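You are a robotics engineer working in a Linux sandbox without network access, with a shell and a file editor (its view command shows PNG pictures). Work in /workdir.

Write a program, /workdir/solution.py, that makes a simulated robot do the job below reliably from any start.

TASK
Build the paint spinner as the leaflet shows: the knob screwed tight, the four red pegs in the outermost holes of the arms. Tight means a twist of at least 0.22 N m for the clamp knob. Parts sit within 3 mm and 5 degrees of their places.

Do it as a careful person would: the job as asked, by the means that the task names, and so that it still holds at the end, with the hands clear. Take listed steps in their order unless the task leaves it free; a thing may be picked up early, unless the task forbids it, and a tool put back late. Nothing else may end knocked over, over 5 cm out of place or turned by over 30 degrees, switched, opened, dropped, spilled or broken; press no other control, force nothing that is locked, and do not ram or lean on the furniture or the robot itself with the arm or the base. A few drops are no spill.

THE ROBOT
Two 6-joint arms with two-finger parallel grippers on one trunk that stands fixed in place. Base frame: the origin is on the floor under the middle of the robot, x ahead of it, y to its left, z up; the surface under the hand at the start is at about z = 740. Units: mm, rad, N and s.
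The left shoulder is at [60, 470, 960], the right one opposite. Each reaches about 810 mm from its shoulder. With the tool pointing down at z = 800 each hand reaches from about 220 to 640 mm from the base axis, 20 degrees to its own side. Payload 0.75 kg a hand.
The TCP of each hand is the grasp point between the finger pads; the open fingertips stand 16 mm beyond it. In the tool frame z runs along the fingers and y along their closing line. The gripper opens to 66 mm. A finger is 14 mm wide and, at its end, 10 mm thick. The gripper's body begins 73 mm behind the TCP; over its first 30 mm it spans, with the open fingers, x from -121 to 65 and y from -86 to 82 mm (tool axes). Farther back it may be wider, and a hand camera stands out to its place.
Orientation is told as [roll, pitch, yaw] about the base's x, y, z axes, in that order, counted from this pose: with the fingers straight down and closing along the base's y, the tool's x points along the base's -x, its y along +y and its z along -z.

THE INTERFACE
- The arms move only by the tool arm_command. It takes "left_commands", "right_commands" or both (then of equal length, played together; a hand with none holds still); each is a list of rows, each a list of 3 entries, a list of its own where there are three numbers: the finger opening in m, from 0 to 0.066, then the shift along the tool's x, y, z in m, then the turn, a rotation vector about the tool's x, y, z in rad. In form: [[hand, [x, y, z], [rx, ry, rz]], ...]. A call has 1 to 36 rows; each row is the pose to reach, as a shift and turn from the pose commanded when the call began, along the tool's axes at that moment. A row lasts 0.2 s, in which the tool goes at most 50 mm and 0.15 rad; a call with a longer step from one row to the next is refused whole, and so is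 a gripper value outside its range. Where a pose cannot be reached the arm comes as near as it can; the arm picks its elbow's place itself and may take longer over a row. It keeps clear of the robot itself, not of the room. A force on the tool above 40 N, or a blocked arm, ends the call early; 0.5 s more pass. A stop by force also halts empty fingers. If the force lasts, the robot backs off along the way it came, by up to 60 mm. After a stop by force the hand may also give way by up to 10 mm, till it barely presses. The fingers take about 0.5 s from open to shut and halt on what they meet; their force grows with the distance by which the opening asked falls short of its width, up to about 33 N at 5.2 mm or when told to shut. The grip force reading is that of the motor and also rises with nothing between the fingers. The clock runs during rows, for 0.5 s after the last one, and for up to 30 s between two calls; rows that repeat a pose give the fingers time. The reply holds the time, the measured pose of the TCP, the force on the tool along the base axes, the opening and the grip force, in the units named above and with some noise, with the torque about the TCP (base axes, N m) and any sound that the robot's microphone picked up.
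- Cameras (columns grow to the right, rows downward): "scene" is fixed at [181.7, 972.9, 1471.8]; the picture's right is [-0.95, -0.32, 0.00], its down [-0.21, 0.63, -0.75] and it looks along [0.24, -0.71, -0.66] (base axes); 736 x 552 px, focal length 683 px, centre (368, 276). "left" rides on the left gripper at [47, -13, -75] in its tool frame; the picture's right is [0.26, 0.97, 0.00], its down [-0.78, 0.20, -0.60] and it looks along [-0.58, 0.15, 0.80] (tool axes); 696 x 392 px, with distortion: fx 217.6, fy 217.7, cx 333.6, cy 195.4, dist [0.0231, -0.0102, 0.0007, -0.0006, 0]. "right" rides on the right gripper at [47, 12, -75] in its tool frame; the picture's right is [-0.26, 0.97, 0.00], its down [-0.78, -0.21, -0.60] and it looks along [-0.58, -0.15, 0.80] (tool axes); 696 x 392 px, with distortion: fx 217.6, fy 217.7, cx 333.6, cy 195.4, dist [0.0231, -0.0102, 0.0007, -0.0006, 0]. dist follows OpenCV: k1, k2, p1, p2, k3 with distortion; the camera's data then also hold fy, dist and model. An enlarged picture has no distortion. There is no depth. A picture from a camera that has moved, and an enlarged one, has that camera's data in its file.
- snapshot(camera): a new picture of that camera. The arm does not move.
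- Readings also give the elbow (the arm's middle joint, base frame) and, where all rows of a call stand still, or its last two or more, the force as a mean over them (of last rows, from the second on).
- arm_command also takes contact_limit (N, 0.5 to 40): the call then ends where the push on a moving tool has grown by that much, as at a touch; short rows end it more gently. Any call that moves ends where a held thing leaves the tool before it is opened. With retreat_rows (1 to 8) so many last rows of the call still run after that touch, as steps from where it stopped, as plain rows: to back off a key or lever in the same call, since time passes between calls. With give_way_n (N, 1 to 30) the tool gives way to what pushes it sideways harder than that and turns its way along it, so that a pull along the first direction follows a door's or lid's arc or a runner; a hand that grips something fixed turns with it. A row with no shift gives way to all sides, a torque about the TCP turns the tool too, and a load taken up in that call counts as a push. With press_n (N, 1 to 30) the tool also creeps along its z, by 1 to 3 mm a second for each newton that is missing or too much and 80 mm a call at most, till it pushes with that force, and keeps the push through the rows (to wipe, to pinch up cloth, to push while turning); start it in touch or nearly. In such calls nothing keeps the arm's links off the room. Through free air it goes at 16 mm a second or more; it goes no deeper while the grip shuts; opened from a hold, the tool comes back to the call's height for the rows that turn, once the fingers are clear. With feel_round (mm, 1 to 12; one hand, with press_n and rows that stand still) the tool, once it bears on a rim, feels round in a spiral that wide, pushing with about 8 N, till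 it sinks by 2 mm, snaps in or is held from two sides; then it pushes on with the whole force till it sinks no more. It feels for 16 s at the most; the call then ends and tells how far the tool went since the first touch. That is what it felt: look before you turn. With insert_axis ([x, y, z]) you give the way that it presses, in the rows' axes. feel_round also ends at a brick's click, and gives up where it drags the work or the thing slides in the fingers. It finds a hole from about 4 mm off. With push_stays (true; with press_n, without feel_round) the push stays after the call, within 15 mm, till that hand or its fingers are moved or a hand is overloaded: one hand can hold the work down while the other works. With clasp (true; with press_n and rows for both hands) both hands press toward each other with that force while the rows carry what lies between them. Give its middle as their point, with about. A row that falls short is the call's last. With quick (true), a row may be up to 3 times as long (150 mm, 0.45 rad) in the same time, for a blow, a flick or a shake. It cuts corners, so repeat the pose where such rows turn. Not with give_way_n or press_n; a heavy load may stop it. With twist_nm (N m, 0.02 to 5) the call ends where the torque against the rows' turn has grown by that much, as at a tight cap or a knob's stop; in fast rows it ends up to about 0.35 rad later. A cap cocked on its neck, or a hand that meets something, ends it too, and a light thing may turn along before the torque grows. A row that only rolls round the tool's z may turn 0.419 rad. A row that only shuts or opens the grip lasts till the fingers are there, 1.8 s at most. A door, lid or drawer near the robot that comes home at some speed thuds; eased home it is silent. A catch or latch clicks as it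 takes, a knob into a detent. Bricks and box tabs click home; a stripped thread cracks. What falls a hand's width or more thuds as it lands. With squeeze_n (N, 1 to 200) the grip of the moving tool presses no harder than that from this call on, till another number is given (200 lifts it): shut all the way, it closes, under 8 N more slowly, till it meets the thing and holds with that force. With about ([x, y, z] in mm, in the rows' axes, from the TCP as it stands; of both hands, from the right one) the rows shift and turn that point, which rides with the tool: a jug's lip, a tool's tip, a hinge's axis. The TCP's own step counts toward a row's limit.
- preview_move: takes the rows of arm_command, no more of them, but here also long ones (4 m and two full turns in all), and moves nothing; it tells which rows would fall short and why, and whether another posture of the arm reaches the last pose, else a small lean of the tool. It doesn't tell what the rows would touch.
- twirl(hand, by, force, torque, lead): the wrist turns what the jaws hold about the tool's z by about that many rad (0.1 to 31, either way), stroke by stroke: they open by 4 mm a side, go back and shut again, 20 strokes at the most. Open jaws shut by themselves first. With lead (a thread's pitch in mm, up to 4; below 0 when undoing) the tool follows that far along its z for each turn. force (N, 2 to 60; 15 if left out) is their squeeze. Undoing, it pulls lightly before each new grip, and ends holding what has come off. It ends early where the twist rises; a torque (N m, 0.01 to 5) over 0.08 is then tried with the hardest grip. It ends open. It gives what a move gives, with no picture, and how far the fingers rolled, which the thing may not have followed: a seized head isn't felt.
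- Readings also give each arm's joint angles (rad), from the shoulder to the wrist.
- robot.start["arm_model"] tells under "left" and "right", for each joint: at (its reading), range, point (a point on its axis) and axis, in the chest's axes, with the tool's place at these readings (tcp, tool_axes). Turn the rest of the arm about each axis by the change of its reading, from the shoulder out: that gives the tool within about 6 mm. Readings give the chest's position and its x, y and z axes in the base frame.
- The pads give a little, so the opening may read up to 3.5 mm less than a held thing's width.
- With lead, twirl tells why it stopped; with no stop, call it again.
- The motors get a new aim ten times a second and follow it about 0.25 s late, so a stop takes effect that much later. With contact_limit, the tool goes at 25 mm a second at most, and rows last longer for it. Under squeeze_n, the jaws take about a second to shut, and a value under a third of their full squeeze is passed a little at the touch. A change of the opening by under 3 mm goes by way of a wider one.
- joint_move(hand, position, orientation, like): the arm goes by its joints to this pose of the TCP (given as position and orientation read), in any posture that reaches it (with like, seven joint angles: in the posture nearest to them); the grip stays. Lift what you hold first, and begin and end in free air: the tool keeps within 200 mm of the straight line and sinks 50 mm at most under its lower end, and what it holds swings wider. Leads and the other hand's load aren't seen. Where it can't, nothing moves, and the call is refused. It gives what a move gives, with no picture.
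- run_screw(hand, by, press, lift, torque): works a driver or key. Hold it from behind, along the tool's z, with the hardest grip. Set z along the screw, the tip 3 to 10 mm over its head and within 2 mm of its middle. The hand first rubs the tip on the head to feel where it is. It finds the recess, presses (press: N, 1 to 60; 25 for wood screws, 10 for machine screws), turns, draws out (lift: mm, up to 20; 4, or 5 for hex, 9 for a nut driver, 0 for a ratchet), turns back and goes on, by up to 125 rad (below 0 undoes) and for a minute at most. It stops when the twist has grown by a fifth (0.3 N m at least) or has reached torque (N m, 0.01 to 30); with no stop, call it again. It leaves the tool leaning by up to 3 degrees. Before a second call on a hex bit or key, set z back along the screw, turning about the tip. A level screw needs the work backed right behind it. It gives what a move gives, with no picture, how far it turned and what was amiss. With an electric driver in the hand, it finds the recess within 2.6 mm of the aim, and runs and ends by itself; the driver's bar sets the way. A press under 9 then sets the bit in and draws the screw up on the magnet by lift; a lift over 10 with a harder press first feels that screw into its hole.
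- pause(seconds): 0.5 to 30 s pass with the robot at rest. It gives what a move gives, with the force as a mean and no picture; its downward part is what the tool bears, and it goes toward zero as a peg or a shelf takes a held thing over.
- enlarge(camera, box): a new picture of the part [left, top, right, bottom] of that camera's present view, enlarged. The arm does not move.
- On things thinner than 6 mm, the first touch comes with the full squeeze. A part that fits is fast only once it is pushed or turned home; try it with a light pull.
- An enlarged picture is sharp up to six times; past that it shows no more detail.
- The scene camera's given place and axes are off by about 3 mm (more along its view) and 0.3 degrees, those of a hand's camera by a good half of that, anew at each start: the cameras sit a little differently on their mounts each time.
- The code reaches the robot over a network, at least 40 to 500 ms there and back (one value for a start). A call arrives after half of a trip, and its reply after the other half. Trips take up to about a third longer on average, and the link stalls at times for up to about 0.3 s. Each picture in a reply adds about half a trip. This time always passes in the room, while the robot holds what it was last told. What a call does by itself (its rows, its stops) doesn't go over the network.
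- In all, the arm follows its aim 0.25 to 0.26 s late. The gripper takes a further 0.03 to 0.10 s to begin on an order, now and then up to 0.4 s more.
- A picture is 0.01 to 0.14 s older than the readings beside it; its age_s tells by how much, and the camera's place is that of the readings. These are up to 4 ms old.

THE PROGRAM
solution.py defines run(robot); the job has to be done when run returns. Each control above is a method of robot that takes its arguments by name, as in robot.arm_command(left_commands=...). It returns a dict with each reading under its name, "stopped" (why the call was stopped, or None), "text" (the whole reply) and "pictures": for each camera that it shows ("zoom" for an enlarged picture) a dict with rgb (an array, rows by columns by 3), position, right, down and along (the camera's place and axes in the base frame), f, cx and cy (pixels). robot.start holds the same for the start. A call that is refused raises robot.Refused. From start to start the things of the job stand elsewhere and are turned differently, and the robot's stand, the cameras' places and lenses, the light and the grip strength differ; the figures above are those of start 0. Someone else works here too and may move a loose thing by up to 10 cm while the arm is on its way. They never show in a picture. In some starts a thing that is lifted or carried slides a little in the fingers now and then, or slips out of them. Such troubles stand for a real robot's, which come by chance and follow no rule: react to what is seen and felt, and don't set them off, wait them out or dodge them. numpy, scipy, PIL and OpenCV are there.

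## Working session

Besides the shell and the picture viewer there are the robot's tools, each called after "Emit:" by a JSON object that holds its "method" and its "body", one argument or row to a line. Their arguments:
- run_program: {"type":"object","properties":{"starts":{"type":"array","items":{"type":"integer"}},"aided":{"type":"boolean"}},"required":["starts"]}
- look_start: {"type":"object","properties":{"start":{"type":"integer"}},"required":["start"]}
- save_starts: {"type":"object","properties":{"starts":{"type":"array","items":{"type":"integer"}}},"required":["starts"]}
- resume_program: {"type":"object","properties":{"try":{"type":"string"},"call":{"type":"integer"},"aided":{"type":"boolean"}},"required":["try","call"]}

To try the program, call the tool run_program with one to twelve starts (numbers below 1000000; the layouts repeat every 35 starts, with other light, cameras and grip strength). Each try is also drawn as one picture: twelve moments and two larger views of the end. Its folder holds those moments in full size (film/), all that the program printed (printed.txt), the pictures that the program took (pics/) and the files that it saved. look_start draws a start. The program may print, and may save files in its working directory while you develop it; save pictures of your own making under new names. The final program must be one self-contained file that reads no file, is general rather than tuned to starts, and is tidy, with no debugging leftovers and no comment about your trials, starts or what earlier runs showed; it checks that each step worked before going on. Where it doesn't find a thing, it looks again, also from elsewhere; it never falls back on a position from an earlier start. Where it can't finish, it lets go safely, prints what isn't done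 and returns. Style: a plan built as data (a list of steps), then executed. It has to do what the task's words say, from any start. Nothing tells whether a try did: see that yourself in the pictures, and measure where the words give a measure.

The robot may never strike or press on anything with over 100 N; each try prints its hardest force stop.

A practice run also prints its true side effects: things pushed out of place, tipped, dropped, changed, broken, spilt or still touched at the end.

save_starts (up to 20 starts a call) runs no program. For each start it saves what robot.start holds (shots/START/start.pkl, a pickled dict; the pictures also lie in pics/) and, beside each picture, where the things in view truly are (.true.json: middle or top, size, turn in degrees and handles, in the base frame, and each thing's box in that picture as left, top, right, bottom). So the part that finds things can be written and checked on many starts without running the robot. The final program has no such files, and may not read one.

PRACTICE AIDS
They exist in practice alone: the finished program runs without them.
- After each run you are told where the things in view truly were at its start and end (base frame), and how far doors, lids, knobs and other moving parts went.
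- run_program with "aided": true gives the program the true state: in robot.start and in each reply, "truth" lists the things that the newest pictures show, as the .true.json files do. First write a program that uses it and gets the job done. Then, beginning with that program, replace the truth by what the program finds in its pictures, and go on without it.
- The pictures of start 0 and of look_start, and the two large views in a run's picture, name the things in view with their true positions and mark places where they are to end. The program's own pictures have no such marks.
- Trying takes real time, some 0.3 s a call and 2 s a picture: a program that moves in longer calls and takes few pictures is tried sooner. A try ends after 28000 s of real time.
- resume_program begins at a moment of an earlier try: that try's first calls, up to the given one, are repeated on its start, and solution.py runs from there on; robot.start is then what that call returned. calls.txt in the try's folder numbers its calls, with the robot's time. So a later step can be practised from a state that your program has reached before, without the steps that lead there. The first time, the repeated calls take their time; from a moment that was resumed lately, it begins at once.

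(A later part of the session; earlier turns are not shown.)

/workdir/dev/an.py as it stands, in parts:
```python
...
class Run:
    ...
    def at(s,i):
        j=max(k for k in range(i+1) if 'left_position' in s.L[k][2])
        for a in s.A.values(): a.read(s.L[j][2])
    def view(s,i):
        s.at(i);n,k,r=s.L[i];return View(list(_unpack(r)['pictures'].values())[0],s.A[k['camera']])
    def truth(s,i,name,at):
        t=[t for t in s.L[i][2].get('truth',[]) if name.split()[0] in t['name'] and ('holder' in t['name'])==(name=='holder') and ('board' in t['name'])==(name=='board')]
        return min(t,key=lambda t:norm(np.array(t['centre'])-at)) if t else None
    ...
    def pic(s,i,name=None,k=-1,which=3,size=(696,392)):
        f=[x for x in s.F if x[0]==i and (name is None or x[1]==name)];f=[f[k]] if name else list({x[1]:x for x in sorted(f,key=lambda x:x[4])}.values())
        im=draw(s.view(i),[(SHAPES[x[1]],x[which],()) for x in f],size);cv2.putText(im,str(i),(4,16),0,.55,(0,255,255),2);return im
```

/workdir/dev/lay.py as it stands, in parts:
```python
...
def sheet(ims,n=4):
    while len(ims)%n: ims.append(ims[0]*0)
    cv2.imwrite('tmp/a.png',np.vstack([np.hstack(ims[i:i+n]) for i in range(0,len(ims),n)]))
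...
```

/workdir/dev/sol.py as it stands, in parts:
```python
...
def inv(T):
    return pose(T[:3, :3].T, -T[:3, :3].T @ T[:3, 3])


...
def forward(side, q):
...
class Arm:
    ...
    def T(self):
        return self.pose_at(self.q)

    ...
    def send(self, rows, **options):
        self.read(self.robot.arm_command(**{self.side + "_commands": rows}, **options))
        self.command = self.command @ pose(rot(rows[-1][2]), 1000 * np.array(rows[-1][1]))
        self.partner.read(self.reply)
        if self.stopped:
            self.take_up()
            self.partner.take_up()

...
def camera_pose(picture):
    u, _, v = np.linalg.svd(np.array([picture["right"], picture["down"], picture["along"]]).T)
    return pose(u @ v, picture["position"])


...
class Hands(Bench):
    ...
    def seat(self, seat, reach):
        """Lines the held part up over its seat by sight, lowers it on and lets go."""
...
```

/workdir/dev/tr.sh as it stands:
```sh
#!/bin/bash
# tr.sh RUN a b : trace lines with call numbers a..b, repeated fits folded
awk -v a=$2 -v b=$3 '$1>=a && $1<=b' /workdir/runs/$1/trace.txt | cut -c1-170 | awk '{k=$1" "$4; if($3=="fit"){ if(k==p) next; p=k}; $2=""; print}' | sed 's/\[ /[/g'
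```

```bash
cd /workdir/dev && python3 - <<'E'
from an import *
np.set_printoptions(precision=3,suppress=True,linewidth=200)
r=Run('028_start5')
print(r.A['left'].offsets,r.A['left'].flex)
for i in (584,585,589,600,604,650,654,665,700,704,713,714,715,716,717,718,719,729,730,732,733,737,738):
    r.at(i);a=r.A['left'];print(i,r.L[i][0][:4],a.q,np.array(a.reply['left_joint angles']),a.T[:3,3].round(1))
E
grep -n "fit peg\|fit blue\|fit orange" ../runs/028_start5/trace.txt | awk '$2>560 && $2<700' | cut -c1-120 | head -30
```

```text
[ 0.007  0.002 -0.003  0.003  0.047  0.003] [ 0.    -0.011  0.002 -0.009 -0.005  0.   ]
584 enla [-0.643  0.451  1.449 -0.014  1.192 -0.489] [0.642 0.452 0.    1.447 0.014 1.196 0.489] [436.5 189.2 907.5]
585 enla [-0.643  0.451  1.449 -0.014  1.192 -0.489] [0.642 0.452 0.    1.447 0.014 1.196 0.489] [436.5 189.2 907.5]
589 enla [-0.728  0.511  1.458 -0.002  1.124 -0.577] [0.728 0.511 0.    1.456 0.002 1.127 0.576] [418.1 155.5 876.9]
600 enla [-0.732  0.553  1.474  0.016  1.077 -0.589] [ 0.731  0.553  0.     1.473 -0.016  1.079  0.588] [419.3 156.5 852.7]
604 enla [-0.732  0.49   1.42   0.014  1.193 -0.59 ] [ 0.731  0.49   0.     1.419 -0.014  1.194  0.588] [418.5 156.6 897.5]
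650 enla [-0.525  0.947  0.577  0.017  1.271 -0.084] [ 0.525  0.948  0.     0.572 -0.017  1.274  0.084] [615.8 157.7 911.2]
654 enla [-0.593  0.965  0.655  0.054  1.161 -0.162] [ 0.593  0.963  0.     0.66  -0.056  1.159  0.164] [601.3 123.7 878.3]
665 enla [-0.591  0.978  0.711  0.049  1.098 -0.164] [ 0.592  0.979  0.     0.709 -0.051  1.1    0.164] [600.2 124.1 853.9]
700 snap [-1.103  0.857  0.931  0.035  1.002 -0.067] [ 1.103  0.859  0.     0.929 -0.037  1.005  0.066] [349.  -78.  857.2]
704 enla [-1.101  0.926  0.984  0.025  0.883 -0.064] [ 1.101  0.927  0.     0.983 -0.024  0.885  0.063] [347.7 -77.8 802.9]
713 arm_ [-0.671  1.088  0.315 -0.274  1.544  1.046] [ 0.67   1.091  0.     0.307  0.272  1.548 -1.045] [513.9  47.4 906.9]
714 enla [-0.671  1.088  0.315 -0.274  1.544  1.046] [ 0.67   1.091  0.     0.307  0.272  1.548 -1.045] [513.9  47.4 906.9]
715 enla [-0.671  1.088  0.315 -0.274  1.544  1.046] [ 0.67   1.091  0.     0.307  0.272  1.548 -1.045] [513.9  47.4 906.9]
716 arm_ [-0.684  0.952  0.614 -0.302  1.378  1.071] [ 0.684  0.951  0.     0.614  0.302  1.377 -1.072] [498.8  42.7 899.4]
717 arm_ [-0.686  0.94   0.694 -0.299  1.3    1.095] [ 0.686  0.941  0.     0.693  0.298  1.302 -1.096] [498.8  42.6 881.9]
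718 arm_ [-0.686  0.939  0.696 -0.3    1.301  1.086] [ 0.688  0.939  0.     0.695  0.298  1.302 -1.086] [498.3  42.7 882. ]
719 enla [-0.686  0.939  0.696 -0.3    1.301  1.086] [ 0.688  0.939  0.     0.695  0.298  1.302 -1.086] [498.3  42.7 882. ]
729 arm_ [-0.694  0.94   0.776 -0.288  1.211  1.106] [ 0.695  0.939  0.     0.778  0.288  1.21  -1.108] [497.   42.1 856.7]
730 enla [-0.694  0.94   0.776 -0.288  1.211  1.106] [ 0.695  0.939  0.     0.778  0.288  1.21  -1.108] [497.   42.1 856.7]
732 arm_ [-0.67   1.086  0.331 -0.276  1.513  1.04 ] [ 0.67   1.086  0.     0.332  0.274  1.513 -1.04 ] [516.8  44.9 904.2]
733 enla [-0.67   1.086  0.331 -0.276  1.513  1.04 ] [ 0.67   1.086  0.     0.332  0.274  1.513 -1.04 ] [516.8  44.9 904.2]
737 arm_ [-0.692  0.915  0.741 -0.289  1.261  1.092] [ 0.691  0.915  0.     0.744  0.288  1.26  -1.093] [497.8  42.4 882.1]
738 enla [-0.692  0.915  0.741 -0.289  1.261  1.092] [ 0.691  0.915  0.     0.744  0.288  1.26  -1.093] [497.8  42.4 882.1]
208: 565 1041      fit orange arm 0.98 d [1.8 0.9 0. ] tilt 0.2 err[-6.1  2.9  0. ] t0
210: 567 1045      fit orange arm 1.00 d [ 0.1 -0.1 -0.3] tilt 0.3 err[-6.1  2.9 -0.3] t0
215: 570 1052      fit peg 0.84 d [ 0.4 -0.9 -2.1] tilt 0.9 err[-4.9 -0.  -3. ] t0
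216: 572 1054      fit peg 0.89 d [-0.  -0.3  0.4] tilt 0.5 err[-5.3  0.5  0.4] t0
217: 574 1056      fit peg 0.89 d [ 0.4 -0.1  0.4] tilt 0.6 err[-4.9  0.4  0.4] t0
220: 584 1076       fit blue arm 1.00 d [-1.   0.2  0.7] tilt 0.2 err[-7.   3.1  0.7] t0
221: 585 1076       fit peg 0.87 d [-2.1 -0.2 -0.9] tilt 1.1 err[-7.1  2.6  0.6] t1
222: 589 1083       fit peg 0.87 d [ 0.1 -0.  -0. ] tilt 0.4 err[-6.6  2.5  0.6] t1
223: 589 1083       fit blue arm 0.96 d [0.3 0.3 0.4] tilt 0.7 err[-6.7  3.2  0.4] t0
225: 600 1097      fit peg 0.80 d [-0.3 -0.1  1.8] tilt 1.8 err[-7.6  1.9  2.2] t1
226: 600 1097      fit blue arm 0.97 d [-0.4 -0.2  0.4] tilt 2.7 err[-6.2  2.9  0.4] t1
229: 604 1104       fit blue arm 0.92 d [ 0.1 -0.4  1.2] tilt 1.6 err[-7.   2.5  1.2] t0
230: 604 1104       fit peg 0.86 d [-0.2 -0.3  1.2] tilt 0.9 err[-7.   1.6  2.2] t0
234: 608 1116      fit peg 0.76 d [ 0.3  0.9 -3.5] tilt 0.8 err[-3.7  3.  -4.2] t0
235: 610 1119      fit peg 0.89 d [-0.8  0.2 -0.5] tilt 0.5 err[-4.7  2.3 -0.6] t0
236: 612 1122      fit peg 0.90 d [ 0.2  0.1 -0.5] tilt 0.6 err[-4.5  2.3 -0.5] t0
238: 625 1146      fit peg 0.86 d [0.7 0.4 0.9] tilt 0.5 err[-5.3  0.6 -0.1] t0
240: 634 1159      fit peg 0.86 d [ 1.7 -0.6 -0.7] tilt 0.3 err[-4.8  1.7 -0.7] t0
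242: 638 1171      fit peg 0.72 d [ 0.7  0.  -2. ] tilt 1.0 err[-4.4  1.7 -2.7] t0
243: 640 1174      fit peg 0.90 d [-0.1 -0.4 -0.1] tilt 0.3 err[-4.9  1.4 -0.1] t0
244: 642 1176      fit peg 0.87 d [-0.1  0.1  0. ] tilt 0.3 err[-5.   1.5  0. ] t0
247: 650 1194       fit blue arm 1.00 d [ 1.2 -0.4  0.6] tilt 0.3 err[-5.8  2.3  0.6] t0
248: 651 1194       fit peg 0.93 d [-4.6  1.5 -0.4] tilt 0.8 err[-5.   2.9  1.5] t1
249: 654 1200       fit peg 0.91 d [ 0.2 -0.  -0.1] tilt 0.6 err[-5.3  2.9  1.5] t0
250: 654 1200       fit blue arm 1.00 d [-0.5  0.3  0.5] tilt 0.1 err[-6.3  2.6  0.5] t0
252: 665 1215      fit peg 0.94 d [-0.5  0.3  0.2] tilt 0.2 err[-5.6  3.5  1.7] t0
253: 665 1215      fit blue arm 1.00 d [0.  0.1 0.2] tilt 0.1 err[-6.3  2.7  0.2] t0
256: 669 1222       fit blue arm 0.99 d [0.2 0.1 0.9] tilt 0.4 err[-5.1  1.9  0.9] t0
257: 669 1222       fit peg 0.80 d [ 0.1  0.  -0.2] tilt 0.2 err[-5.2  3.2  1.3] t0
261: 673 1233      fit peg 0.84 d [ 1.2  0.7 -3.1] tilt 0.5 err[-2.   1.4 -4.7] t0
```

```bash
cd /workdir/dev && python3 - <<'E'
from an import *
np.set_printoptions(precision=3,suppress=True,linewidth=200)
r=Run('028_start5')
for i in (650,714,715,719,733):
    v=r.view(i);a=r.A['left'];print(i,v.q,a.q,v.tool[:3,3]-a.T[:3,3],r.L[i][2]['pictures']['zoom'].get('age_s'))
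print(r.L[713][2]['text'][:900])
for i in (712,713): print(i,len(r.L[i][1]['left_commands']))
E
cat ../src/h_calibration.py
```

```text
650 [-0.525  0.949  0.575  0.017  1.271 -0.083] [-0.525  0.947  0.577  0.017  1.271 -0.084] [ 0.188 -0.254 -0.34 ] 0.103
714 [-0.671  1.144  0.196 -0.274  1.598  1.031] [-0.671  1.088  0.315 -0.274  1.544  1.046] [ 1.194 -1.393  2.17 ] 0.084
715 [-0.671  1.144  0.196 -0.274  1.598  1.031] [-0.671  1.088  0.315 -0.274  1.544  1.046] [ 1.349 -1.432  2.514] 0.09
719 [-0.688  0.947  0.68  -0.298  1.308  1.083] [-0.686  0.939  0.696 -0.3    1.301  1.086] [ 0.447 -1.192  0.167] 0.093
733 [-0.671  1.117  0.263 -0.274  1.542  1.031] [-0.67   1.086  0.331 -0.276  1.513  1.04 ] [ 1.179 -1.56   1.551] 0.11
time_s: 1308.7
left_position: [517.4, 38.4, 907.8]
left_orientation: [0.035, -0.333, -1.742]
left_contact_force: [-7.2, 5.6, 0.1]
left_moment: [-0.09, -0.16, 0.02]
left_opening: 14.8
left_grasp_force: 20.8
left_joint angles: [0.67, 1.091, 0.0, 0.307, 0.272, 1.548, -1.045]
left_elbow: [288.3, 287.6, 1042.8]
right_position: [260.8, -517.7, 1029.6]
right_orientation: [0.052, -0.051, 0.0]
right_contact_force: [2.4, -1.0, -0.2]
right_moment: [0.02, -0.02, -0.03]
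right_opening: 33.7
right_grasp_force: 0.0
right_joint angles: [-0.297, -0.529, 0.0, 2.168, 0.066, 1.471, -0.304]
right_elbow: [-35.3, -438.7, 1251.6]
left joints allow a turn about the tool's z of: [1.92, -4.014]
chest position: [-0.0, 0.0, 960.0]
chest axes: [[1.0, 0.0, 0.0], [0.0, 1.0, 0.0], [0.0, 0.0, 1.0]]
712 7
713 29


# ---------------------------------------------------------------- calibration

# Planes on which pictures are flattened for matching: corner, two axes and size.
PLANES = [(np.array([150.0, -850, BOARD_Z]), np.array([1.0, 0, 0]), np.array([0, 1.0, 0]), (620, 1700)),
          (np.array([610.0, -260, 690]), np.array([0.59, 0, 0.81]), np.array([0, 1.0, 0]), (430, 860))]


def features(view, plane):
    """A view's features: rays (camera axes), places on the plane, descriptors, and which are on bare board."""
    corner, a, b, size = plane
    grid = np.float32(corner + np.arange(size[0])[None, :, None] * a) + np.float32(np.arange(size[1])[:, None, None] * b)
    farthest = min(620, abs((corner - view.eye) @ np.cross(a, b)) / 0.35)
    usable = view.shows(grid, 7) & (view.distance(grid) < farthest)
    x, y, w, h = cv2.boundingRect(usable.astype(np.uint8))
    if min(w, h) < 40:
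        return None
    window = np.s_[y:y + h, x:x + w]
    colour = cv2.remap(view.rgb, view.project(grid[window]).astype(np.float32), None, cv2.INTER_CUBIC)
    flat = cv2.cvtColor(colour, cv2.COLOR_RGB2GRAY)
    sift = cv2.SIFT_create(contrastThreshold=0.012, edgeThreshold=7, enable_precise_upscale=True)
    found = {k.pt: k for k in sift.detect(flat, usable[window].astype(np.uint8)) if 3 < k.size < 22}
    keys = sorted(found.values(), key=lambda k: -k.response)[:900]
    if len(keys) < 8:
        return None
    for key in keys:
        key.angle = 0
    keys, descriptors = sift.compute(flat, keys)
    places = np.array([corner + (k.pt[0] + x) * a + (k.pt[1] + y) * b for k in keys])
    rays = (places - view.eye) @ view.T[:3, :3]
    descriptors = np.sqrt(descriptors / descriptors.sum(1, keepdims=True))
    bare = cv2.blur(1.0 * (likeness(colour, view.brightness, KINDS["board"].colour) > 0.4), (25, 25)) > 0.8
    on_board = np.array([bare[int(k.pt[1]), int(k.pt[0])] and k.size < 10 and a[2] == 0 for k in keys])
    return rays / np.linalg.norm(rays, axis=1, keepdims=True), places, descriptors, on_board


def ray_gap(eye_a, ray_a, eye_b, ray_b):
    """By what angle two rays miss each other, and where they come nearest."""
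    base = eye_b - eye_a
    normal_a, normal_b = np.cross(base, ray_a), np.cross(base, ray_b)
    gap = (normal_a * ray_b).sum(-1) / np.sqrt((normal_a ** 2 + normal_b ** 2).sum(-1) + 1e-9)
    cos = (ray_a * ray_b).sum(-1)
    reach = ((base * ray_a).sum(-1) - cos * (base * ray_b).sum(-1)) / (1 - cos ** 2 + 1e-9)
    return gap, eye_a + reach[..., None] * ray_a


def matches(views, tolerance):
    """Pairs of rays to the same feature: two view numbers, two rays and 'on the board' a row."""
    rows = []
    for plane in PLANES:
        found = [(k, f) for k, f in enumerate(features(view, plane) for view in views) if f]
        for (i, (rays_i, at_i, desc_i, flat_i)), (j, (rays_j, at_j, desc_j, _)) in itertools.combinations(found, 2):
            unlike = np.sqrt(np.maximum(2 - 2 * desc_i @ desc_j.T, 0))
            unlike[np.linalg.norm(at_i[:, None] - at_j, axis=2) > 150] = 0.75
            best = unlike.argmin(1)
            first, second = np.partition(unlike, 1, axis=1)[:, :2].T
            good = (first < 0.8 * second) & (first < 0.5) & (unlike.argmin(0)[best] == np.arange(len(best)))
            a, b = rays_i[good], rays_j[best[good]]
            gap, _ = ray_gap(views[i].eye, a @ views[i].T[:3, :3].T, views[j].eye, b @ views[j].T[:3, :3].T)
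            if (abs(gap) < tolerance).sum() >= 4:
                rows.append(np.c_[np.tile([i, j], (len(a), 1)), a, b, flat_i[good]][abs(gap) < tolerance])
    return np.vstack(rows) if rows else np.zeros((0, 9))


def mount_by_fingers(views):
    """Where a hand's camera sits, from the edges of the open fingers in its views."""
    (z, x0, x1, inner, outer), (root, r0, r1, root_inner, root_outer) = FINGER[:2]
    corners = [(r0, root_inner, root), (x0, inner, z), (x1, inner, z), (x1, outer, z), (r1, root_outer, root)]
    fingers = [[(x, way * (WIDE_OPEN / 2 + y), z) for x, y, z in corners] for way in (-1, 1)]
    shape = Shape(lines=[line for finger in fingers for line in zip(finger, finger[1:])])
    view = views[0].unmasked()
    view.rgb = np.median([v.rgb for v in views], axis=0)
    T, support = fit([view], shape, view.tool, (2, 2, 2.5, 0.002, 0.002, 0.002), reach=4)
    return inv(T) @ view.T if support > 0.6 else view.arm.given_mount


def calibrate(arms, views):
    """Fits joint offsets, flex and camera mounts so that matched rays meet; tells whether they do."""
    mounts = [mount_by_fingers([view for view in views if view.arm is arm]) for arm in arms]
    pairs = matches(views, 0.15)
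    if len(pairs) < 200:
        return False
    i, j = pairs[:, 0].astype(int), pairs[:, 1].astype(int)
    pair = i * len(views) + j
    flat = pairs[:, 8] > 0
    weight = np.r_[np.minimum(1, np.sqrt(25 / np.bincount(pair)[pair])), np.ones(flat.sum())]
    spread = np.r_[np.tile([0.02, 0.012, 0.012, 0.05, 0.04, 0.04, 0.3, 0.25, 0.6, 0.003, 0.003, 0.003,
                            0.02, 0.02, 0.03, 0.03], 2), np.tile([0.25] * 3 + [0.0008] * 3, len(views))]

    def rays(x):
        x = x * spread
        for arm, mount, own in zip(arms, mounts, x[:32].reshape(2, 16)):
            arm.offsets, arm.mount = own[:6], nudged(pose(p=PAD), own[6:12]) @ pose(p=-PAD) @ mount
            arm.flex = np.r_[0, own[12:], 0]
        T = np.array([nudged(view.arm.pose_at(view.q), own) @ view.arm.mount
                      for view, own in zip(views, x[32:].reshape(-1, 6))])
        return (T[i, :3, 3], np.einsum("nab,nb->na", T[i, :3, :3], pairs[:, 2:5]),
                T[j, :3, 3], np.einsum("nab,nb->na", T[j, :3, :3], pairs[:, 5:8]))

    def misses(x):
        eye_a, ray_a, eye_b, ray_b = rays(x)
        spot = eye_a[flat] + ray_a[flat] * (BOARD_Z - eye_a[flat, 2:]) / np.minimum(ray_a[flat, 2:], -0.1)
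        sight, across = spot - eye_b[flat], np.cross(ray_b[flat], np.cross(ray_b[flat], (eye_a - eye_b)[flat]))
        off_board = (sight * across).sum(1) / (np.linalg.norm(sight, axis=1) * np.linalg.norm(across, axis=1) + 1e-9)
        return np.r_[ray_gap(eye_a, ray_a, eye_b, ray_b)[0], off_board / 1.7] / 0.0015

    x = np.zeros(len(spread))
    for scale in (30, 15, 8, 4, 2.5, 1.5, 1.5, 1.2, 1.2, 1.2):
        miss = misses(x)
        J = np.array([misses(x + step) - miss for step in 1e-3 * np.eye(len(x))]).T / 1e-3
        w = weight ** 2 / (1 + (miss / scale) ** 2) / max(1, scale / 2) ** 2
        x = x - np.linalg.solve(J.T @ (w[:, None] * J) + np.eye(len(x)), J.T @ (w * miss) + x)
    agree = abs(misses(x)) < 2
    for view in views:
        view.place()
    return agree.sum() > 150 and agree.mean() > 0.4
```

```bash
cd /workdir/dev && python3 - <<'E'
from an import *
np.set_printoptions(precision=3,suppress=True,linewidth=200)
r=Run('028_start5')
for i in (650,714,715,719,733):
    v=r.view(i);a=r.A['left'];p=r.L[i][2]['pictures']['zoom'];M=camera_pose(p)@inv(a.given_mount);print(i,M[:3,3]-forward('left',v.q)[:3,3],M[:3,3],a.reply['left_position'])
for i in (714,719,730):
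    t=r.truth(i,'peg',np.array([500,40,880]));print(i,t['centre'],t['yaw'],t['tilt'])
ims=[r.pic(i) for i in (714,715,719,730)]
sheet(ims,2)
E
```

```text
650 [ 0.  0. -0.] [620.684 148.943 912.963] [620.5, 149.2, 913.3]
714 [ 0.104 -0.082  0.031] [518.623  36.786 910.094] [517.4, 38.4, 907.8]
715 [ 0.106 -0.085  0.032] [518.781  36.747 910.448] [517.4, 38.4, 907.8]
719 [-0.  0. -0.] [502.419  33.172 883.17 ] [502.0, 34.4, 883.0]
733 [0. 0. 0.] [521.424  34.357 906.922] [520.3, 36.0, 905.3]
714 [515.0, 52.0, 890.0] -21.0 1
719 [504.0, 42.0, 865.0] -20.0 1
730 [503.0, 42.0, 839.0] -21.0 1
```

View /workdir/tmp/a.png

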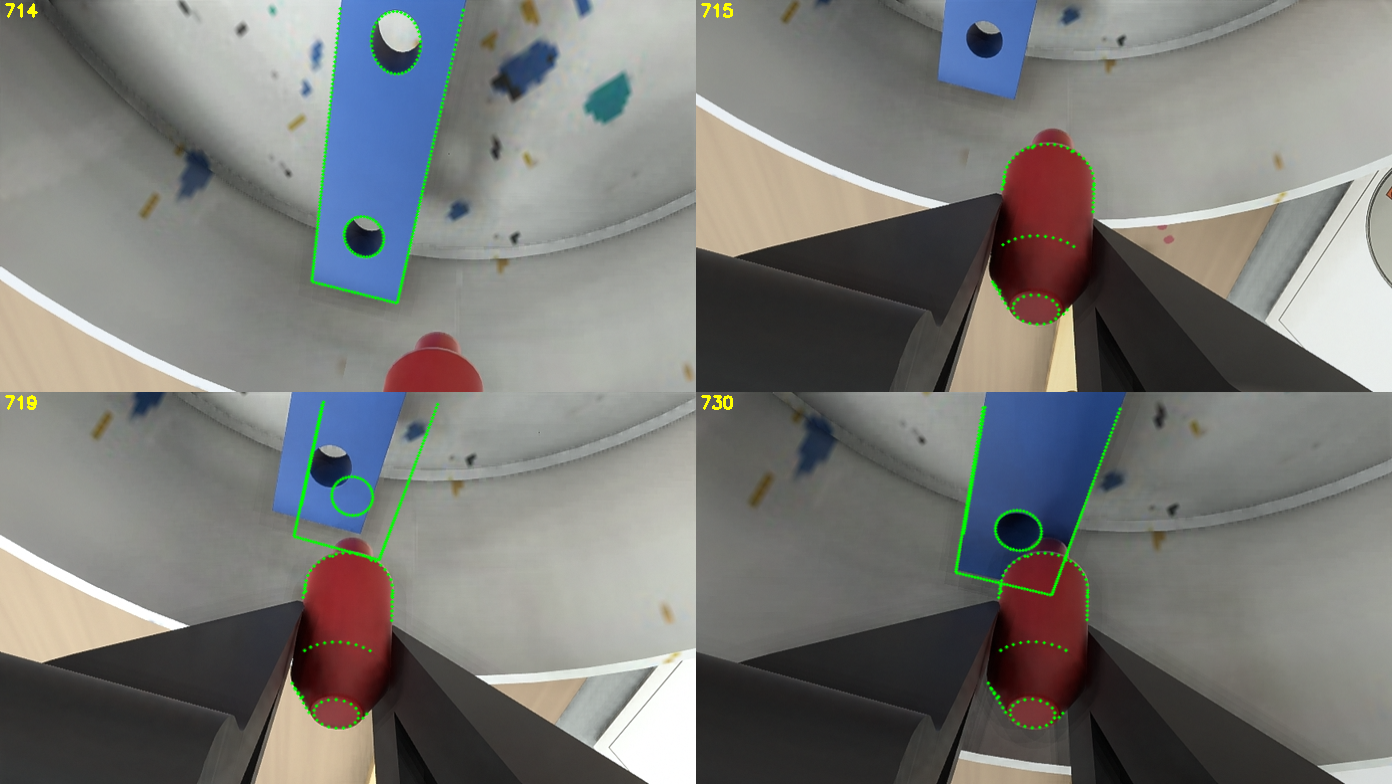

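```bash
cd /workdir
for s in 3 9 17 10 8 15; do echo "== $s"; cat runs/028_start$s/printed.txt | cut -c1-200 | head -12; done; dev/tr.sh 028_start17 380 900 | grep -v " fit " | cut -c1-150 | tail -22
```

```text
== 3
put a peg in an outermost hole of the orange arm: the peg is out of reach
put a peg in an outermost hole of the orange arm: the peg is out of reach
put a peg in an outermost hole of the orange arm: the peg is out of reach
put a peg in an outermost hole of the orange arm: the peg is out of reach
not done: put a peg in an outermost hole of the orange arm; put a peg in an outermost hole of the orange arm; take the hands away
== 9
put a peg in an outermost hole of the blue arm: the peg is not in its place
put a peg in an outermost hole of the blue arm: the fingers closed to 20 mm on the peg
put a peg in an outermost hole of the blue arm: the fingers closed to 20 mm on the peg
put a peg in an outermost hole of the blue arm: the peg is out of reach
not done: put a peg in an outermost hole of the blue arm; put a peg in an outermost hole of the blue arm; put a peg in an outermost hole of the orange arm; put a peg in an outermost hole of the orange
== 17
stand the foot within reach: the hub was not where it had been
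lay the orange arm across it: row 1 steps farther than a row can; nothing moved
lay the orange arm across it: the orange arm was not where it had been
set the knob on the stud: row 2 steps farther than a row can; nothing moved
set the knob on the stud: row 2 steps farther than a row can; nothing moved
set the knob on the stud: row 2 steps farther than a row can; nothing moved
set the knob on the stud: row 2 steps farther than a row can; nothing moved
not done: set the knob on the stud; screw the knob tight; put a peg in an outermost hole of the blue arm; put a peg in an outermost hole of the blue arm; put a peg in an outermost hole of the orange a
== 10
screw the knob tight: the right hand was stopped: stopped in row 11 (right hand): the arm was blocked; the commanded pose is now the measured one
put a peg in an outermost hole of the orange arm: the peg is not in its place
== 8
put a peg in an outermost hole of the blue arm: the fingers closed to 0 mm on the peg
put a peg in an outermost hole of the blue arm: the peg is nowhere to be seen
put a peg in an outermost hole of the blue arm: the peg is nowhere to be seen
put a peg in an outermost hole of the blue arm: the peg is nowhere to be seen
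not done: put a peg in an outermost hole of the blue arm; put a peg in an outermost hole of the orange arm; put a peg in an outermost hole of the orange arm; take the hands away
== 15
put a peg in an outermost hole of the blue arm: the peg is not in its place
put a peg in an outermost hole of the blue arm: the peg is nowhere to be seen
put a peg in an outermost hole of the blue arm: the peg is nowhere to be seen
put a peg in an outermost hole of the blue arm: the peg is nowhere to be seen
not done: put a peg in an outermost hole of the blue arm; put a peg in an outermost hole of the orange arm; put a peg in an outermost hole of the orange arm; take the hands away
```

```bash
cd /workdir && dev/tr.sh 028_start17 0 900 | grep -v " fit " | cut -c1-150 | tail -24; dev/tr.sh 028_start8 560 700 | cut -c1-130 | tail -32 | head -24; grep -n "TROUBLE\|tighten\|screw" runs/028_start10/trace.txt | cut -c1-120
```

```text
286  find orange arm[361. 11. 783.]
300  TROUBLE the orange arm was not where it had been
300  fit_part orange arm(0, 0, 0)
300  take orange arm[388. -3. 747.] l-30/0.15(0.5)@[388. -3.]
316  seat orange arm(0, 0, 0) l-30/0.15(0.5)@[323. 297.]
316  line_up orange arm(0, 0, 0)
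332  lower off [3.1 -0.1 13.1] F [-1.3 1.4 15.2] w 19.1
339  lower off [0.9 0.3 0.8] F [-4.6 4.7 24.2] w 19.1
340  sits False [-2.4 -1.1 1.2] tilt 1.7
341  line_up orange arm(0, 0, 0)
359  lower off [2. -1.3 5.7] F [-0.8 0.5 9.8] w 19.1
364  lower off [1. -0.9 -0.3] F [-0.4 -0.7 7.2] w 19.1
365  sits True [-1. -1. 0.7] tilt 0.6
368  check_seated orange arm[326. 298. 816.] orange arm(0, 0, 0)
369  sits True [-0. 0.3 -0.5] tilt 0.2
369  fit_part knob(0, 0, 19)
369  take knob[373. -209. 747.] r0/-0.15(0.1)@[373. -209.]
370  fit_part knob(0, 0, 19)
370  take knob[373. -209. 747.] r0/-0.15(0.1)@[373. -209.]
370  fit_part knob(0, 0, 19)
370  take knob[373. -209. 747.] r0/-0.15(0.1)@[373. -209.]
370  fit_part knob(0, 0, 19)
370  take knob[373. -209. 747.] r0/-0.15(0.1)@[373. -209.]
370  END cpu 126 real 1335 rss 280
607  fit peg 0.13 d [-2. 2.2 -0.1] tilt 0.0 err[107. -142.8 5.9] t90
611  fit peg 0.00 d [0. 0. 0.] tilt 0.0 err[-92.5 58. 0. ] t0
615  fit peg 0.27 d [2.2 0.4 -0.4] tilt 0.2 err[56.2 -153.7 -0.4] t0
618  fit peg 0.80 d [0.8 0.2 -0.5] tilt 0.4 err[0.8 -8.5 -0.5] t0
622  fit peg 0.00 d [0. 0. 0.] tilt 0.0 err[-0.5 5. -71. ] t0
626  fit peg 0.27 d [-2.3 0.5 0.4] tilt 0.3 err[203.3 -385.9 -5.6] t0
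630  fit peg 0.00 d [0. 0. 0.] tilt 0.0 err[2.5 5. -71. ] t0
634  fit peg 0.00 d [0. 0. 0.] tilt 0.0 err[-119. 33.5 -71. ] t0
637  fit peg 0.00 d [0. 0. 0.] tilt 0.0 err[-119. 33.5 -71. ] t0
640  fit peg 0.27 d [-0.4 -1.7 0.7] tilt 0.1 err[203.1 117.3 -76.3] t0
643  fit peg 0.52 d [-1.6 -5.8 -0.4] tilt 0.2 err[-186.6 426.8 -71.4] t0
646  fit peg 0.41 d [-4.1 -0.7 0.7] tilt 0.2 err[85.4 329.9 -70.3] t0
649  fit peg 0.29 d [2.7 -4. -0.2] tilt 0.3 err[153.6 199. -71.2] t0
652  fit peg 0.21 d [-0.4 1.1 -0.6] tilt 0.2 err[-195.9 460.6 -71.6] t0
655  fit peg 0.25 d [4. 1.2 -0.3] tilt 0.1 err[-31. 399.2 -71.3] t0
658  fit peg 0.41 d [2. 0.8 -0.3] tilt 0.2 err[146.9 455.8 -71.3] t0
658  TROUBLE the peg is nowhere to be seen
658  fit_part peg(92, 0, 1)
658  take peg[299. -170. 758.] l0/0.45(1.6)@[299. -170.]
662  fit peg 0.00 d [0. 0. 0.] tilt 1.5 err[-17.6 -34.7 24.5] t90
664  fit peg 0.02 d [0.7 1.1 -0.4] tilt 1.9 err[-16.7 -33.3 24.1] t90
664  find peg[299. -170. 758.]
668  fit peg 0.42 d [1.1 0.1 -1.9] tilt 0.3 err[6.3 -2.1 10.1] t90
671  fit peg 0.51 d [2.9 -4.2 0.8] tilt 0.5 err[11. -7.7 12.8] t90
147: 322  541  tighten
151: 338  578   screw
204: 521  862    TROUBLE the knob does not come home
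205: 524  869   TROUBLE the right hand was stopped: stopped in row 11 (right hand): the arm was blocked; the commanded p
206: 524  869  tighten
210: 543  911   screw
327: 746 1228     TROUBLE the peg is not in its place
```

```bash
cd /workdir && grep -n "take peg\|TROUBLE" runs/028_start8/trace.txt | head; a=$(grep "closed to 0" runs/028_start8/trace.txt | head -1 | awk '{print $1}'); dev/tr.sh 028_start8 $((a-22)) $((a+1)) | cut -c1-130; dev/tr.sh 028_start10 322 600 | grep -v " fit " | cut -c1-110 | awk 'NR<8 || NR%3==0 || NR>48' | head -60
```

```text
222: 521  949   take peg[273. -11. 744.] l0/-0.00(0.0)@[273. -11.]
241: 557 1007   take peg[ 291. -162.  746.] l0/0.45(1.4)@[ 291. -162.]
245: 575 1034    TROUBLE the fingers closed to 0 mm on the peg
247: 575 1034   take peg[ 299. -170.  758.] l0/0.45(1.6)@[ 299. -170.]
358: 658 1259     TROUBLE the peg is nowhere to be seen
360: 658 1259   take peg[ 299. -170.  758.] l0/0.45(1.6)@[ 299. -170.]
474: 742 1496     TROUBLE the peg is nowhere to be seen
476: 742 1496   take peg[ 299. -170.  758.] l0/0.45(1.6)@[ 299. -170.]
587: 826 1733     TROUBLE the peg is nowhere to be seen
553  fit peg 0.76 d [-0.3 0.2 0.4] tilt 0.7 err[2.9 -7.2 1.9] t1
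553  fit blue arm 0.97 d [-1.2 0.9 -0.1] tilt 1.7 err[1.9 -5.5 -0.1] t0
553  sits True [-1.6 0.5 1.5] tilt 1.2
556  check_seated peg[482. 168. 818.] peg(-92, 0, 1)
557  fit blue arm 0.79 d [1.4 -0.2 0.2] tilt 0.6 err[3.4 -6.6 0.2] t0
557  fit peg 0.75 d [-0.7 -0.4 -1.6] tilt 1.3 err[3.1 -7.7 -1.4] t0
557  sits True [0.5 0.7 -1.6] tilt 1.6
557  fit_part peg(92, 0, 1)
557  take peg[291. -162. 746.] l0/0.45(1.4)@[291. -162.]
560  fit peg 0.65 d [1.1 -1.6 -2.7] tilt 0.3 err[0.1 -7.5 -2.9] t0
562  fit peg 0.84 d [0.7 -0.6 -1.4] tilt 0.6 err[-0.2 -6.9 -1.4] t0
564  fit peg 0.84 d [0.2 -0.5 -1.1] tilt 0.1 err[-0.1 -7.1 -1.1] t0
575  TROUBLE the fingers closed to 0 mm on the peg
575  fit_part peg(92, 0, 1)
575  take peg[299. -170. 758.] l0/0.45(1.6)@[299. -170.]
322  sits True [0.1 0. 0.8] tilt 0.8
322  tighten
322  look_at_rotor
338  screw
340  roll 0.00 of 0.01 M 0.04 z 849.5
347  roll 2.39 of 2.40 M 0.03 z 852.6
349  roll -2.40 of -2.41 M 0.0 z 852.5
358  roll -2.42 of -2.41 M -0.01 z 852.0
372  roll 2.39 of 2.40 M 0.04 z 852.4
379  roll -2.40 of -2.40 M 0.01 z 852.6
387  roll 2.38 of 2.40 M 0.03 z 852.7
394  roll -2.38 of -2.39 M -0.02 z 853.0
405  roll 2.39 of 2.40 M 0.01 z 852.5
414  roll -2.39 of -2.40 M 0.01 z 852.3
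426  roll 2.39 of 2.40 M -0.01 z 852.4
433  roll -2.39 of -2.40 M 0.02 z 852.9
445  roll 2.40 of 2.40 M 0.03 z 852.5
456  roll -2.39 of -2.40 M -0.02 z 853.2
466  roll 2.39 of 2.40 M 0.04 z 852.8
477  roll -2.38 of -2.39 M 0.0 z 853.0
490  roll 2.38 of 2.40 M 0.04 z 852.8
492  roll -2.39 of -2.40 M -0.02 z 852.9
499  roll 2.39 of 2.40 M 0.09 z 853.0
501  roll -2.38 of -2.40 M 0.03 z 853.6
508  roll 2.38 of 2.40 M 0.06 z 852.4
510  roll -2.39 of -2.40 M 0.0 z 852.5
513  roll 2.39 of 2.40 M 0.1 z 852.2
515  roll -2.40 of -2.40 M -0.02 z 852.6
521  roll 2.39 of 2.40 M 0.07 z 852.2
521  TROUBLE the knob does not come home
524  TROUBLE the right hand was stopped: stopped in row 11 (right hand): the arm was blocked; the commanded po
524  tighten
524  look_at_rotor
543  screw
545  roll -0.00 of -0.00 M -0.02 z 853.6
551  roll 2.39 of 2.40 M 0.03 z 852.1
553  roll -2.39 of -2.40 M -0.05 z 851.8
559  roll 1.60 of 2.40 M 0.02 z 852.1 stopped in row 8 (le
561  roll -1.59 of -1.60 M -0.01 z 852.1
564  roll 0.18 of 2.40 M -0.02 z 852.2 stopped in row 3 (le
566  roll -0.16 of -0.17 M -0.04 z 852.4
569  roll 0.73 of 2.40 M -0.09 z 852.4 stopped in row 4 (le
571  roll -0.72 of -0.73 M -0.03 z 852.7
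578  roll 0.15 of 1.00 M -0.01 z 851.5 stopped in row 7 (le
580  roll -0.15 of -0.15 M 0.0 z 852.0
586  roll 0.19 of 1.00 M -0.01 z 852.6 stopped in row 8 (le
590  look_at_rotor
595  check_seated knob[346. 268. 828.] knob(0, 0, 12)
596  sits True [-0. -0.2 0.8] tilt 0.8
596  fit_part peg(-92, 0, 1)
596  take peg[361. 7. 745.] l0/-0.00(0.0)@[361. 7.]
```

```bash
cd /workdir/dev && dev=1; ./tr.sh 028_start17 260 300 | cut -c1-140; python3 - <<'E'
from an import *
np.set_printoptions(precision=3,suppress=True,linewidth=200)
r=Run('028_start17')
for i in list(range(270,290))+[368,369,370]:
    n,k,x=r.L[i]
    if n=='arm_command':
        r.at(i);s='left' if 'left_commands' in k else 'right';a=r.A[s];print(i,s,len(k[s+'_commands']),a.q,a.T[:3,3].round(),x['stopped'] and x['stopped'][:60], x['text'][:150].replace('\n',' ') if not x['text'].startswith('time') else '')
E
```

```text
261  stand r30/-0.45(0.2)@[359. 4.]
264  fit peg 0.62 d [-0.8 4.3 1.1] tilt 1.2 err[-1. 5. -0.3] t0
266  fit orange arm 0.99 d [-1.6 0.1 -9.6] tilt 1.4 err[-0.7 0.6 2.1] t12
279  lower off [1.9 2.2 36.9] F [0. -1.6 12.2] w 19.5
279  fit_part orange arm(0, 0, 0)
279  take orange arm[361. 11. 783.] l30/-0.00(0.4)@[361. 11.]
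284  fit orange arm 0.03 d [3.2 0.6 0.4] tilt 4.8 err[38.3 525. -286.5] t29
284  fit peg 0.78 d [-0.3 2.3 -0.7] tilt 0.7 err[-0.4 3.1 -2.1] t0
286  fit orange arm 0.02 d [-0.3 -0.1 -0.3] tilt 4.4 err[33.9 524.4 -287.2] t29
286  find orange arm[361. 11. 783.]
290  fit orange arm 0.15 d [3.2 1.4 0.5] tilt 0.1 err[191. 418.9 -330.5] t34
294  fit orange arm 0.46 d [0.1 0.1 0.9] tilt 0.3 err[-2.5 -0.3 0.9] t0
297  fit orange arm 0.63 d [-0.8 1. 0.7] tilt 0.6 err[-2.7 -1. 0.7] t0
300  fit orange arm 1.00 d [0.9 -0.1 0.9] tilt 0.5 err[-2.6 -0.6 0.9] t0
300  TROUBLE the orange arm was not where it had been
300  fit_part orange arm(0, 0, 0)
300  take orange arm[388. -3. 747.] l-30/0.15(0.5)@[388. -3.]
270 right 6 [ 1.209  0.756  1.361 -0.523  0.982 -1.638] [322.   1. 806.] None 
271 right 7 [ 1.213  0.755  1.361 -0.533  0.976 -1.643] [322.   4. 808.] None 
272 right 8 [ 1.212  0.756  1.361 -0.534  0.968 -1.645] [322.   5. 808.] None 
273 right 9 [ 1.211  0.755  1.363 -0.534  0.965 -1.644] [322.   5. 808.] None 
274 right 10 [ 1.212  0.755  1.361 -0.535  0.963 -1.645] [322.   6. 808.] None 
275 right 11 [ 1.213  0.754  1.364 -0.54   0.96  -1.657] [322.   6. 808.] None 
276 right 12 [ 1.207  0.754  1.368 -0.543  0.955 -1.681] [325.   4. 807.] None 
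277 right 13 [ 1.209  0.756  1.365 -0.553  0.957 -1.716] [326.   5. 808.] None 
278 right 15 [ 1.212  0.756  1.364 -0.55   0.954 -1.729] [324.   7. 808.] None 
279 right 16 [ 1.213  0.756  1.363 -0.549  0.954 -1.774] [323.   7. 808.] None 
280 right 24 [ 0.942  0.125  1.707 -0.333  1.378 -0.948] [ 337. -201.  990.] None 
281 right 24 [-0.123 -0.164  1.594  0.007  1.782 -0.271] [ 352. -509. 1111.] None 
282 left 21 [-0.928  0.784  0.996 -0.018  1.278 -1.094] [396.  20. 872.] None 
283 left 2 [-0.928  0.785  0.996 -0.018  1.278 -1.094] [396.  20. 872.] None 
285 left 3 [-0.928  0.814  1.038 -0.017  1.201 -1.095] [397.  19. 844.] None 
287 right 11 [-0.125 -0.211  1.602  0.022  1.742 -0.271] [ 352. -507. 1122.] None 
288 left 29 [-1.165  0.782  0.863  0.304  1.527  1.436] [332.  -6. 922.] None 
289 left 2 [-1.167  0.78   0.863  0.308  1.53   1.44 ] [331.  -6. 923.] None 
368 left 9 [-0.409 -0.023  2.24  -0.195  0.876  1.293] [326. 323. 885.] None 
370 left 19 [ 0.243 -0.509  2.153 -0.017  1.475  0.25 ] [ 261.  518. 1031.] None 
```

```bash
cd /workdir/dev && python3 - <<'E'
from an import *
np.set_printoptions(precision=1,suppress=True,linewidth=200)
r=Run('028_start17')
for i in range(262,282):
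    n,k,x=r.L[i]
    if n=='arm_command':
        r.at(i);s='left' if 'left_commands' in k else 'right';a=r.A[s];rows=k[s+'_commands']
        extra=[l for l in x['text'].splitlines() if not l.startswith(('time','left_','right_','chest','left j','right j'))]
        print(i,len(rows),np.array(rows[-1][1])*1000,np.array(rows[-1][2])*100,a.T[:3,3].round(),a.force,a.width,extra)
for t in r.L[266][2]['truth']: print(t['name'],t['centre'],t.get('yaw'),t.get('tilt'))
sheet([r.pic(i) for i in (264,266)],2)
E
```

```text
262 33 [ 133.6 -143.4 -112.5] [  35.3   -8.2 -223.7] [500. -90. 914.] [ 8.6  7.3 -2. ] 19.5 []
263 33 [132.9 166.7  98.1] [  15.7   34.4 -255. ] [321.   5. 816.] [0.5 0.8 2.5] 19.5 []
265 7 [-11.8  -1.4  31.6] [0.3 0.  1. ] [323.   5. 803.] [-1.8 -3.9 10.4] 19.5 ["right hand out of reach, approached as far as the arm can: row 4 (row 4: the arm would meet the robot's body; short by 8.0 mm and 0.0 rad)"]
267 7 [-2.5 -1.3  3.8] [-1.7  3.9  0.4] [324.   6. 806.] [-1.2 -8.6  6.6] 19.5 ["right hand out of reach, approached as far as the arm can: row 4 (row 4: the arm would meet the robot's body; short by 3.0 mm and 0.0 rad)"]
268 7 [-2.2 -1.1  2.1] [ 0.1  0.3 -0.4] [325.   9. 806.] [ 0.9  1.2 12.4] 19.5 []
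269 6 [  6.8   3.3 -20.2] [-1.7 -0.7 -0.3] [322.  -1. 806.] [ 2.9  4.1 -3. ] 19.5 []
270 6 [-1.9 -2.6  3.8] [ 1.2  0.7 -0.6] [322.   1. 806.] [2.  3.1 0.2] 19.5 []
271 7 [-3.1 -0.3  5.5] [-0.1  0.2 -0.2] [322.   4. 808.] [ 2.6 -0.2  5.7] 19.5 []
272 8 [-1.6  2.7  7.7] [-0.7 -0.3  0.4] [322.   5. 808.] [ 3.1  1.1 12.8] 19.5 []
273 9 [-3.9  0.8  6. ] [-0.3 -0.1 -0.1] [322.   5. 808.] [ 1.2  0.2 12.7] 19.5 ["right hand out of reach, approached as far as the arm can: row 7 (row 7: the arm would meet the robot's body; short by 3.0 mm and 0.017 rad)"]
274 10 [-2.9 -0.8  5. ] [ 0.1  0.1 -0. ] [322.   6. 808.] [ 1.2  1.7 10.9] 19.5 ["right hand out of reach, approached as far as the arm can: row 7 (row 7: the arm would meet the robot's body; short by 4.0 mm and 0.017 rad)"]
275 11 [-2.4  1.8  6.8] [-0.5 -0.   0. ] [322.   6. 808.] [ 1.   2.4 12.6] 19.5 ["right hand out of reach, approached as far as the arm can: row 9 (row 9: the arm would meet the robot's body; short by 5.0 mm and 0.017 rad)"]
276 12 [-1.  -0.6  5.4] [0.1 0.1 0.4] [325.   4. 807.] [-1.8 -2.7  7.5] 19.5 ["right hand out of reach, approached as far as the arm can: row 10 (row 10: the arm would meet the robot's body; short by 4.0 mm and 0.017 rad)"]
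277 13 [-5.4 -2.6  3.4] [ 0.5  0.1 -0.5] [326.   5. 808.] [-0.4 -9.1  7.2] 19.5 ["right hand out of reach, approached as far as the arm can: row 10 (row 10: the arm would meet the robot's body; short by 4.0 mm and 0.017 rad)"]
278 15 [-4.6 -0.2  5.2] [-0.  -0.5  0.2] [324.   7. 808.] [ 0.7 -0.8  8.6] 19.5 ["right hand out of reach, approached as far as the arm can: row 12 (row 12: the arm would meet the robot's body; short by 4.0 mm and 0.017 rad)"]
279 16 [-2.8  0.7  5.9] [-0.2 -0.   0. ] [323.   7. 808.] [ 0.  -1.6 12.2] 19.5 ["right hand out of reach, approached as far as the arm can: row 12 (row 12: the arm would meet the robot's body; short by 3.0 mm and 0.017 rad)"]
280 24 [  66.2  219.4 -167.8] [-29.4 -10.  125.7] [ 337. -201.  990.] [5.  6.1 0. ] 19.5 []
281 24 [305.   81.6 -37.9] [-44.   -5.9 178.1] [ 352. -509. 1111.] [-4.6  0.8 -4.4] 19.5 []
spinner foot [324.0, 296.0, 777.0] -84.0 0
splash bowl [325.0, 297.0, 810.0] 112.0 0
spinner hub [324.0, 296.0, 812.0] 179.0 0
blue spinner arm [324.0, 296.0, 822.0] 0.0 0
orange spinner arm [359.0, 5.0, 780.0] -180.0 12
carrier peg [472.0, 180.0, 766.0] -84.0 0
carrier peg [344.0, 135.0, 766.0] 165.0 0
carrier peg [573.0, 228.0, 766.0] 87.0 0
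carrier peg [469.0, -201.0, 766.0] 28.0 0
clamp knob [371.0, -211.0, 754.0] -11.0 19
peg holder [540.0, -48.0, 753.0] -90.0 0
spinner board [438.0, 243.0, 743.0] -90.0 0
```

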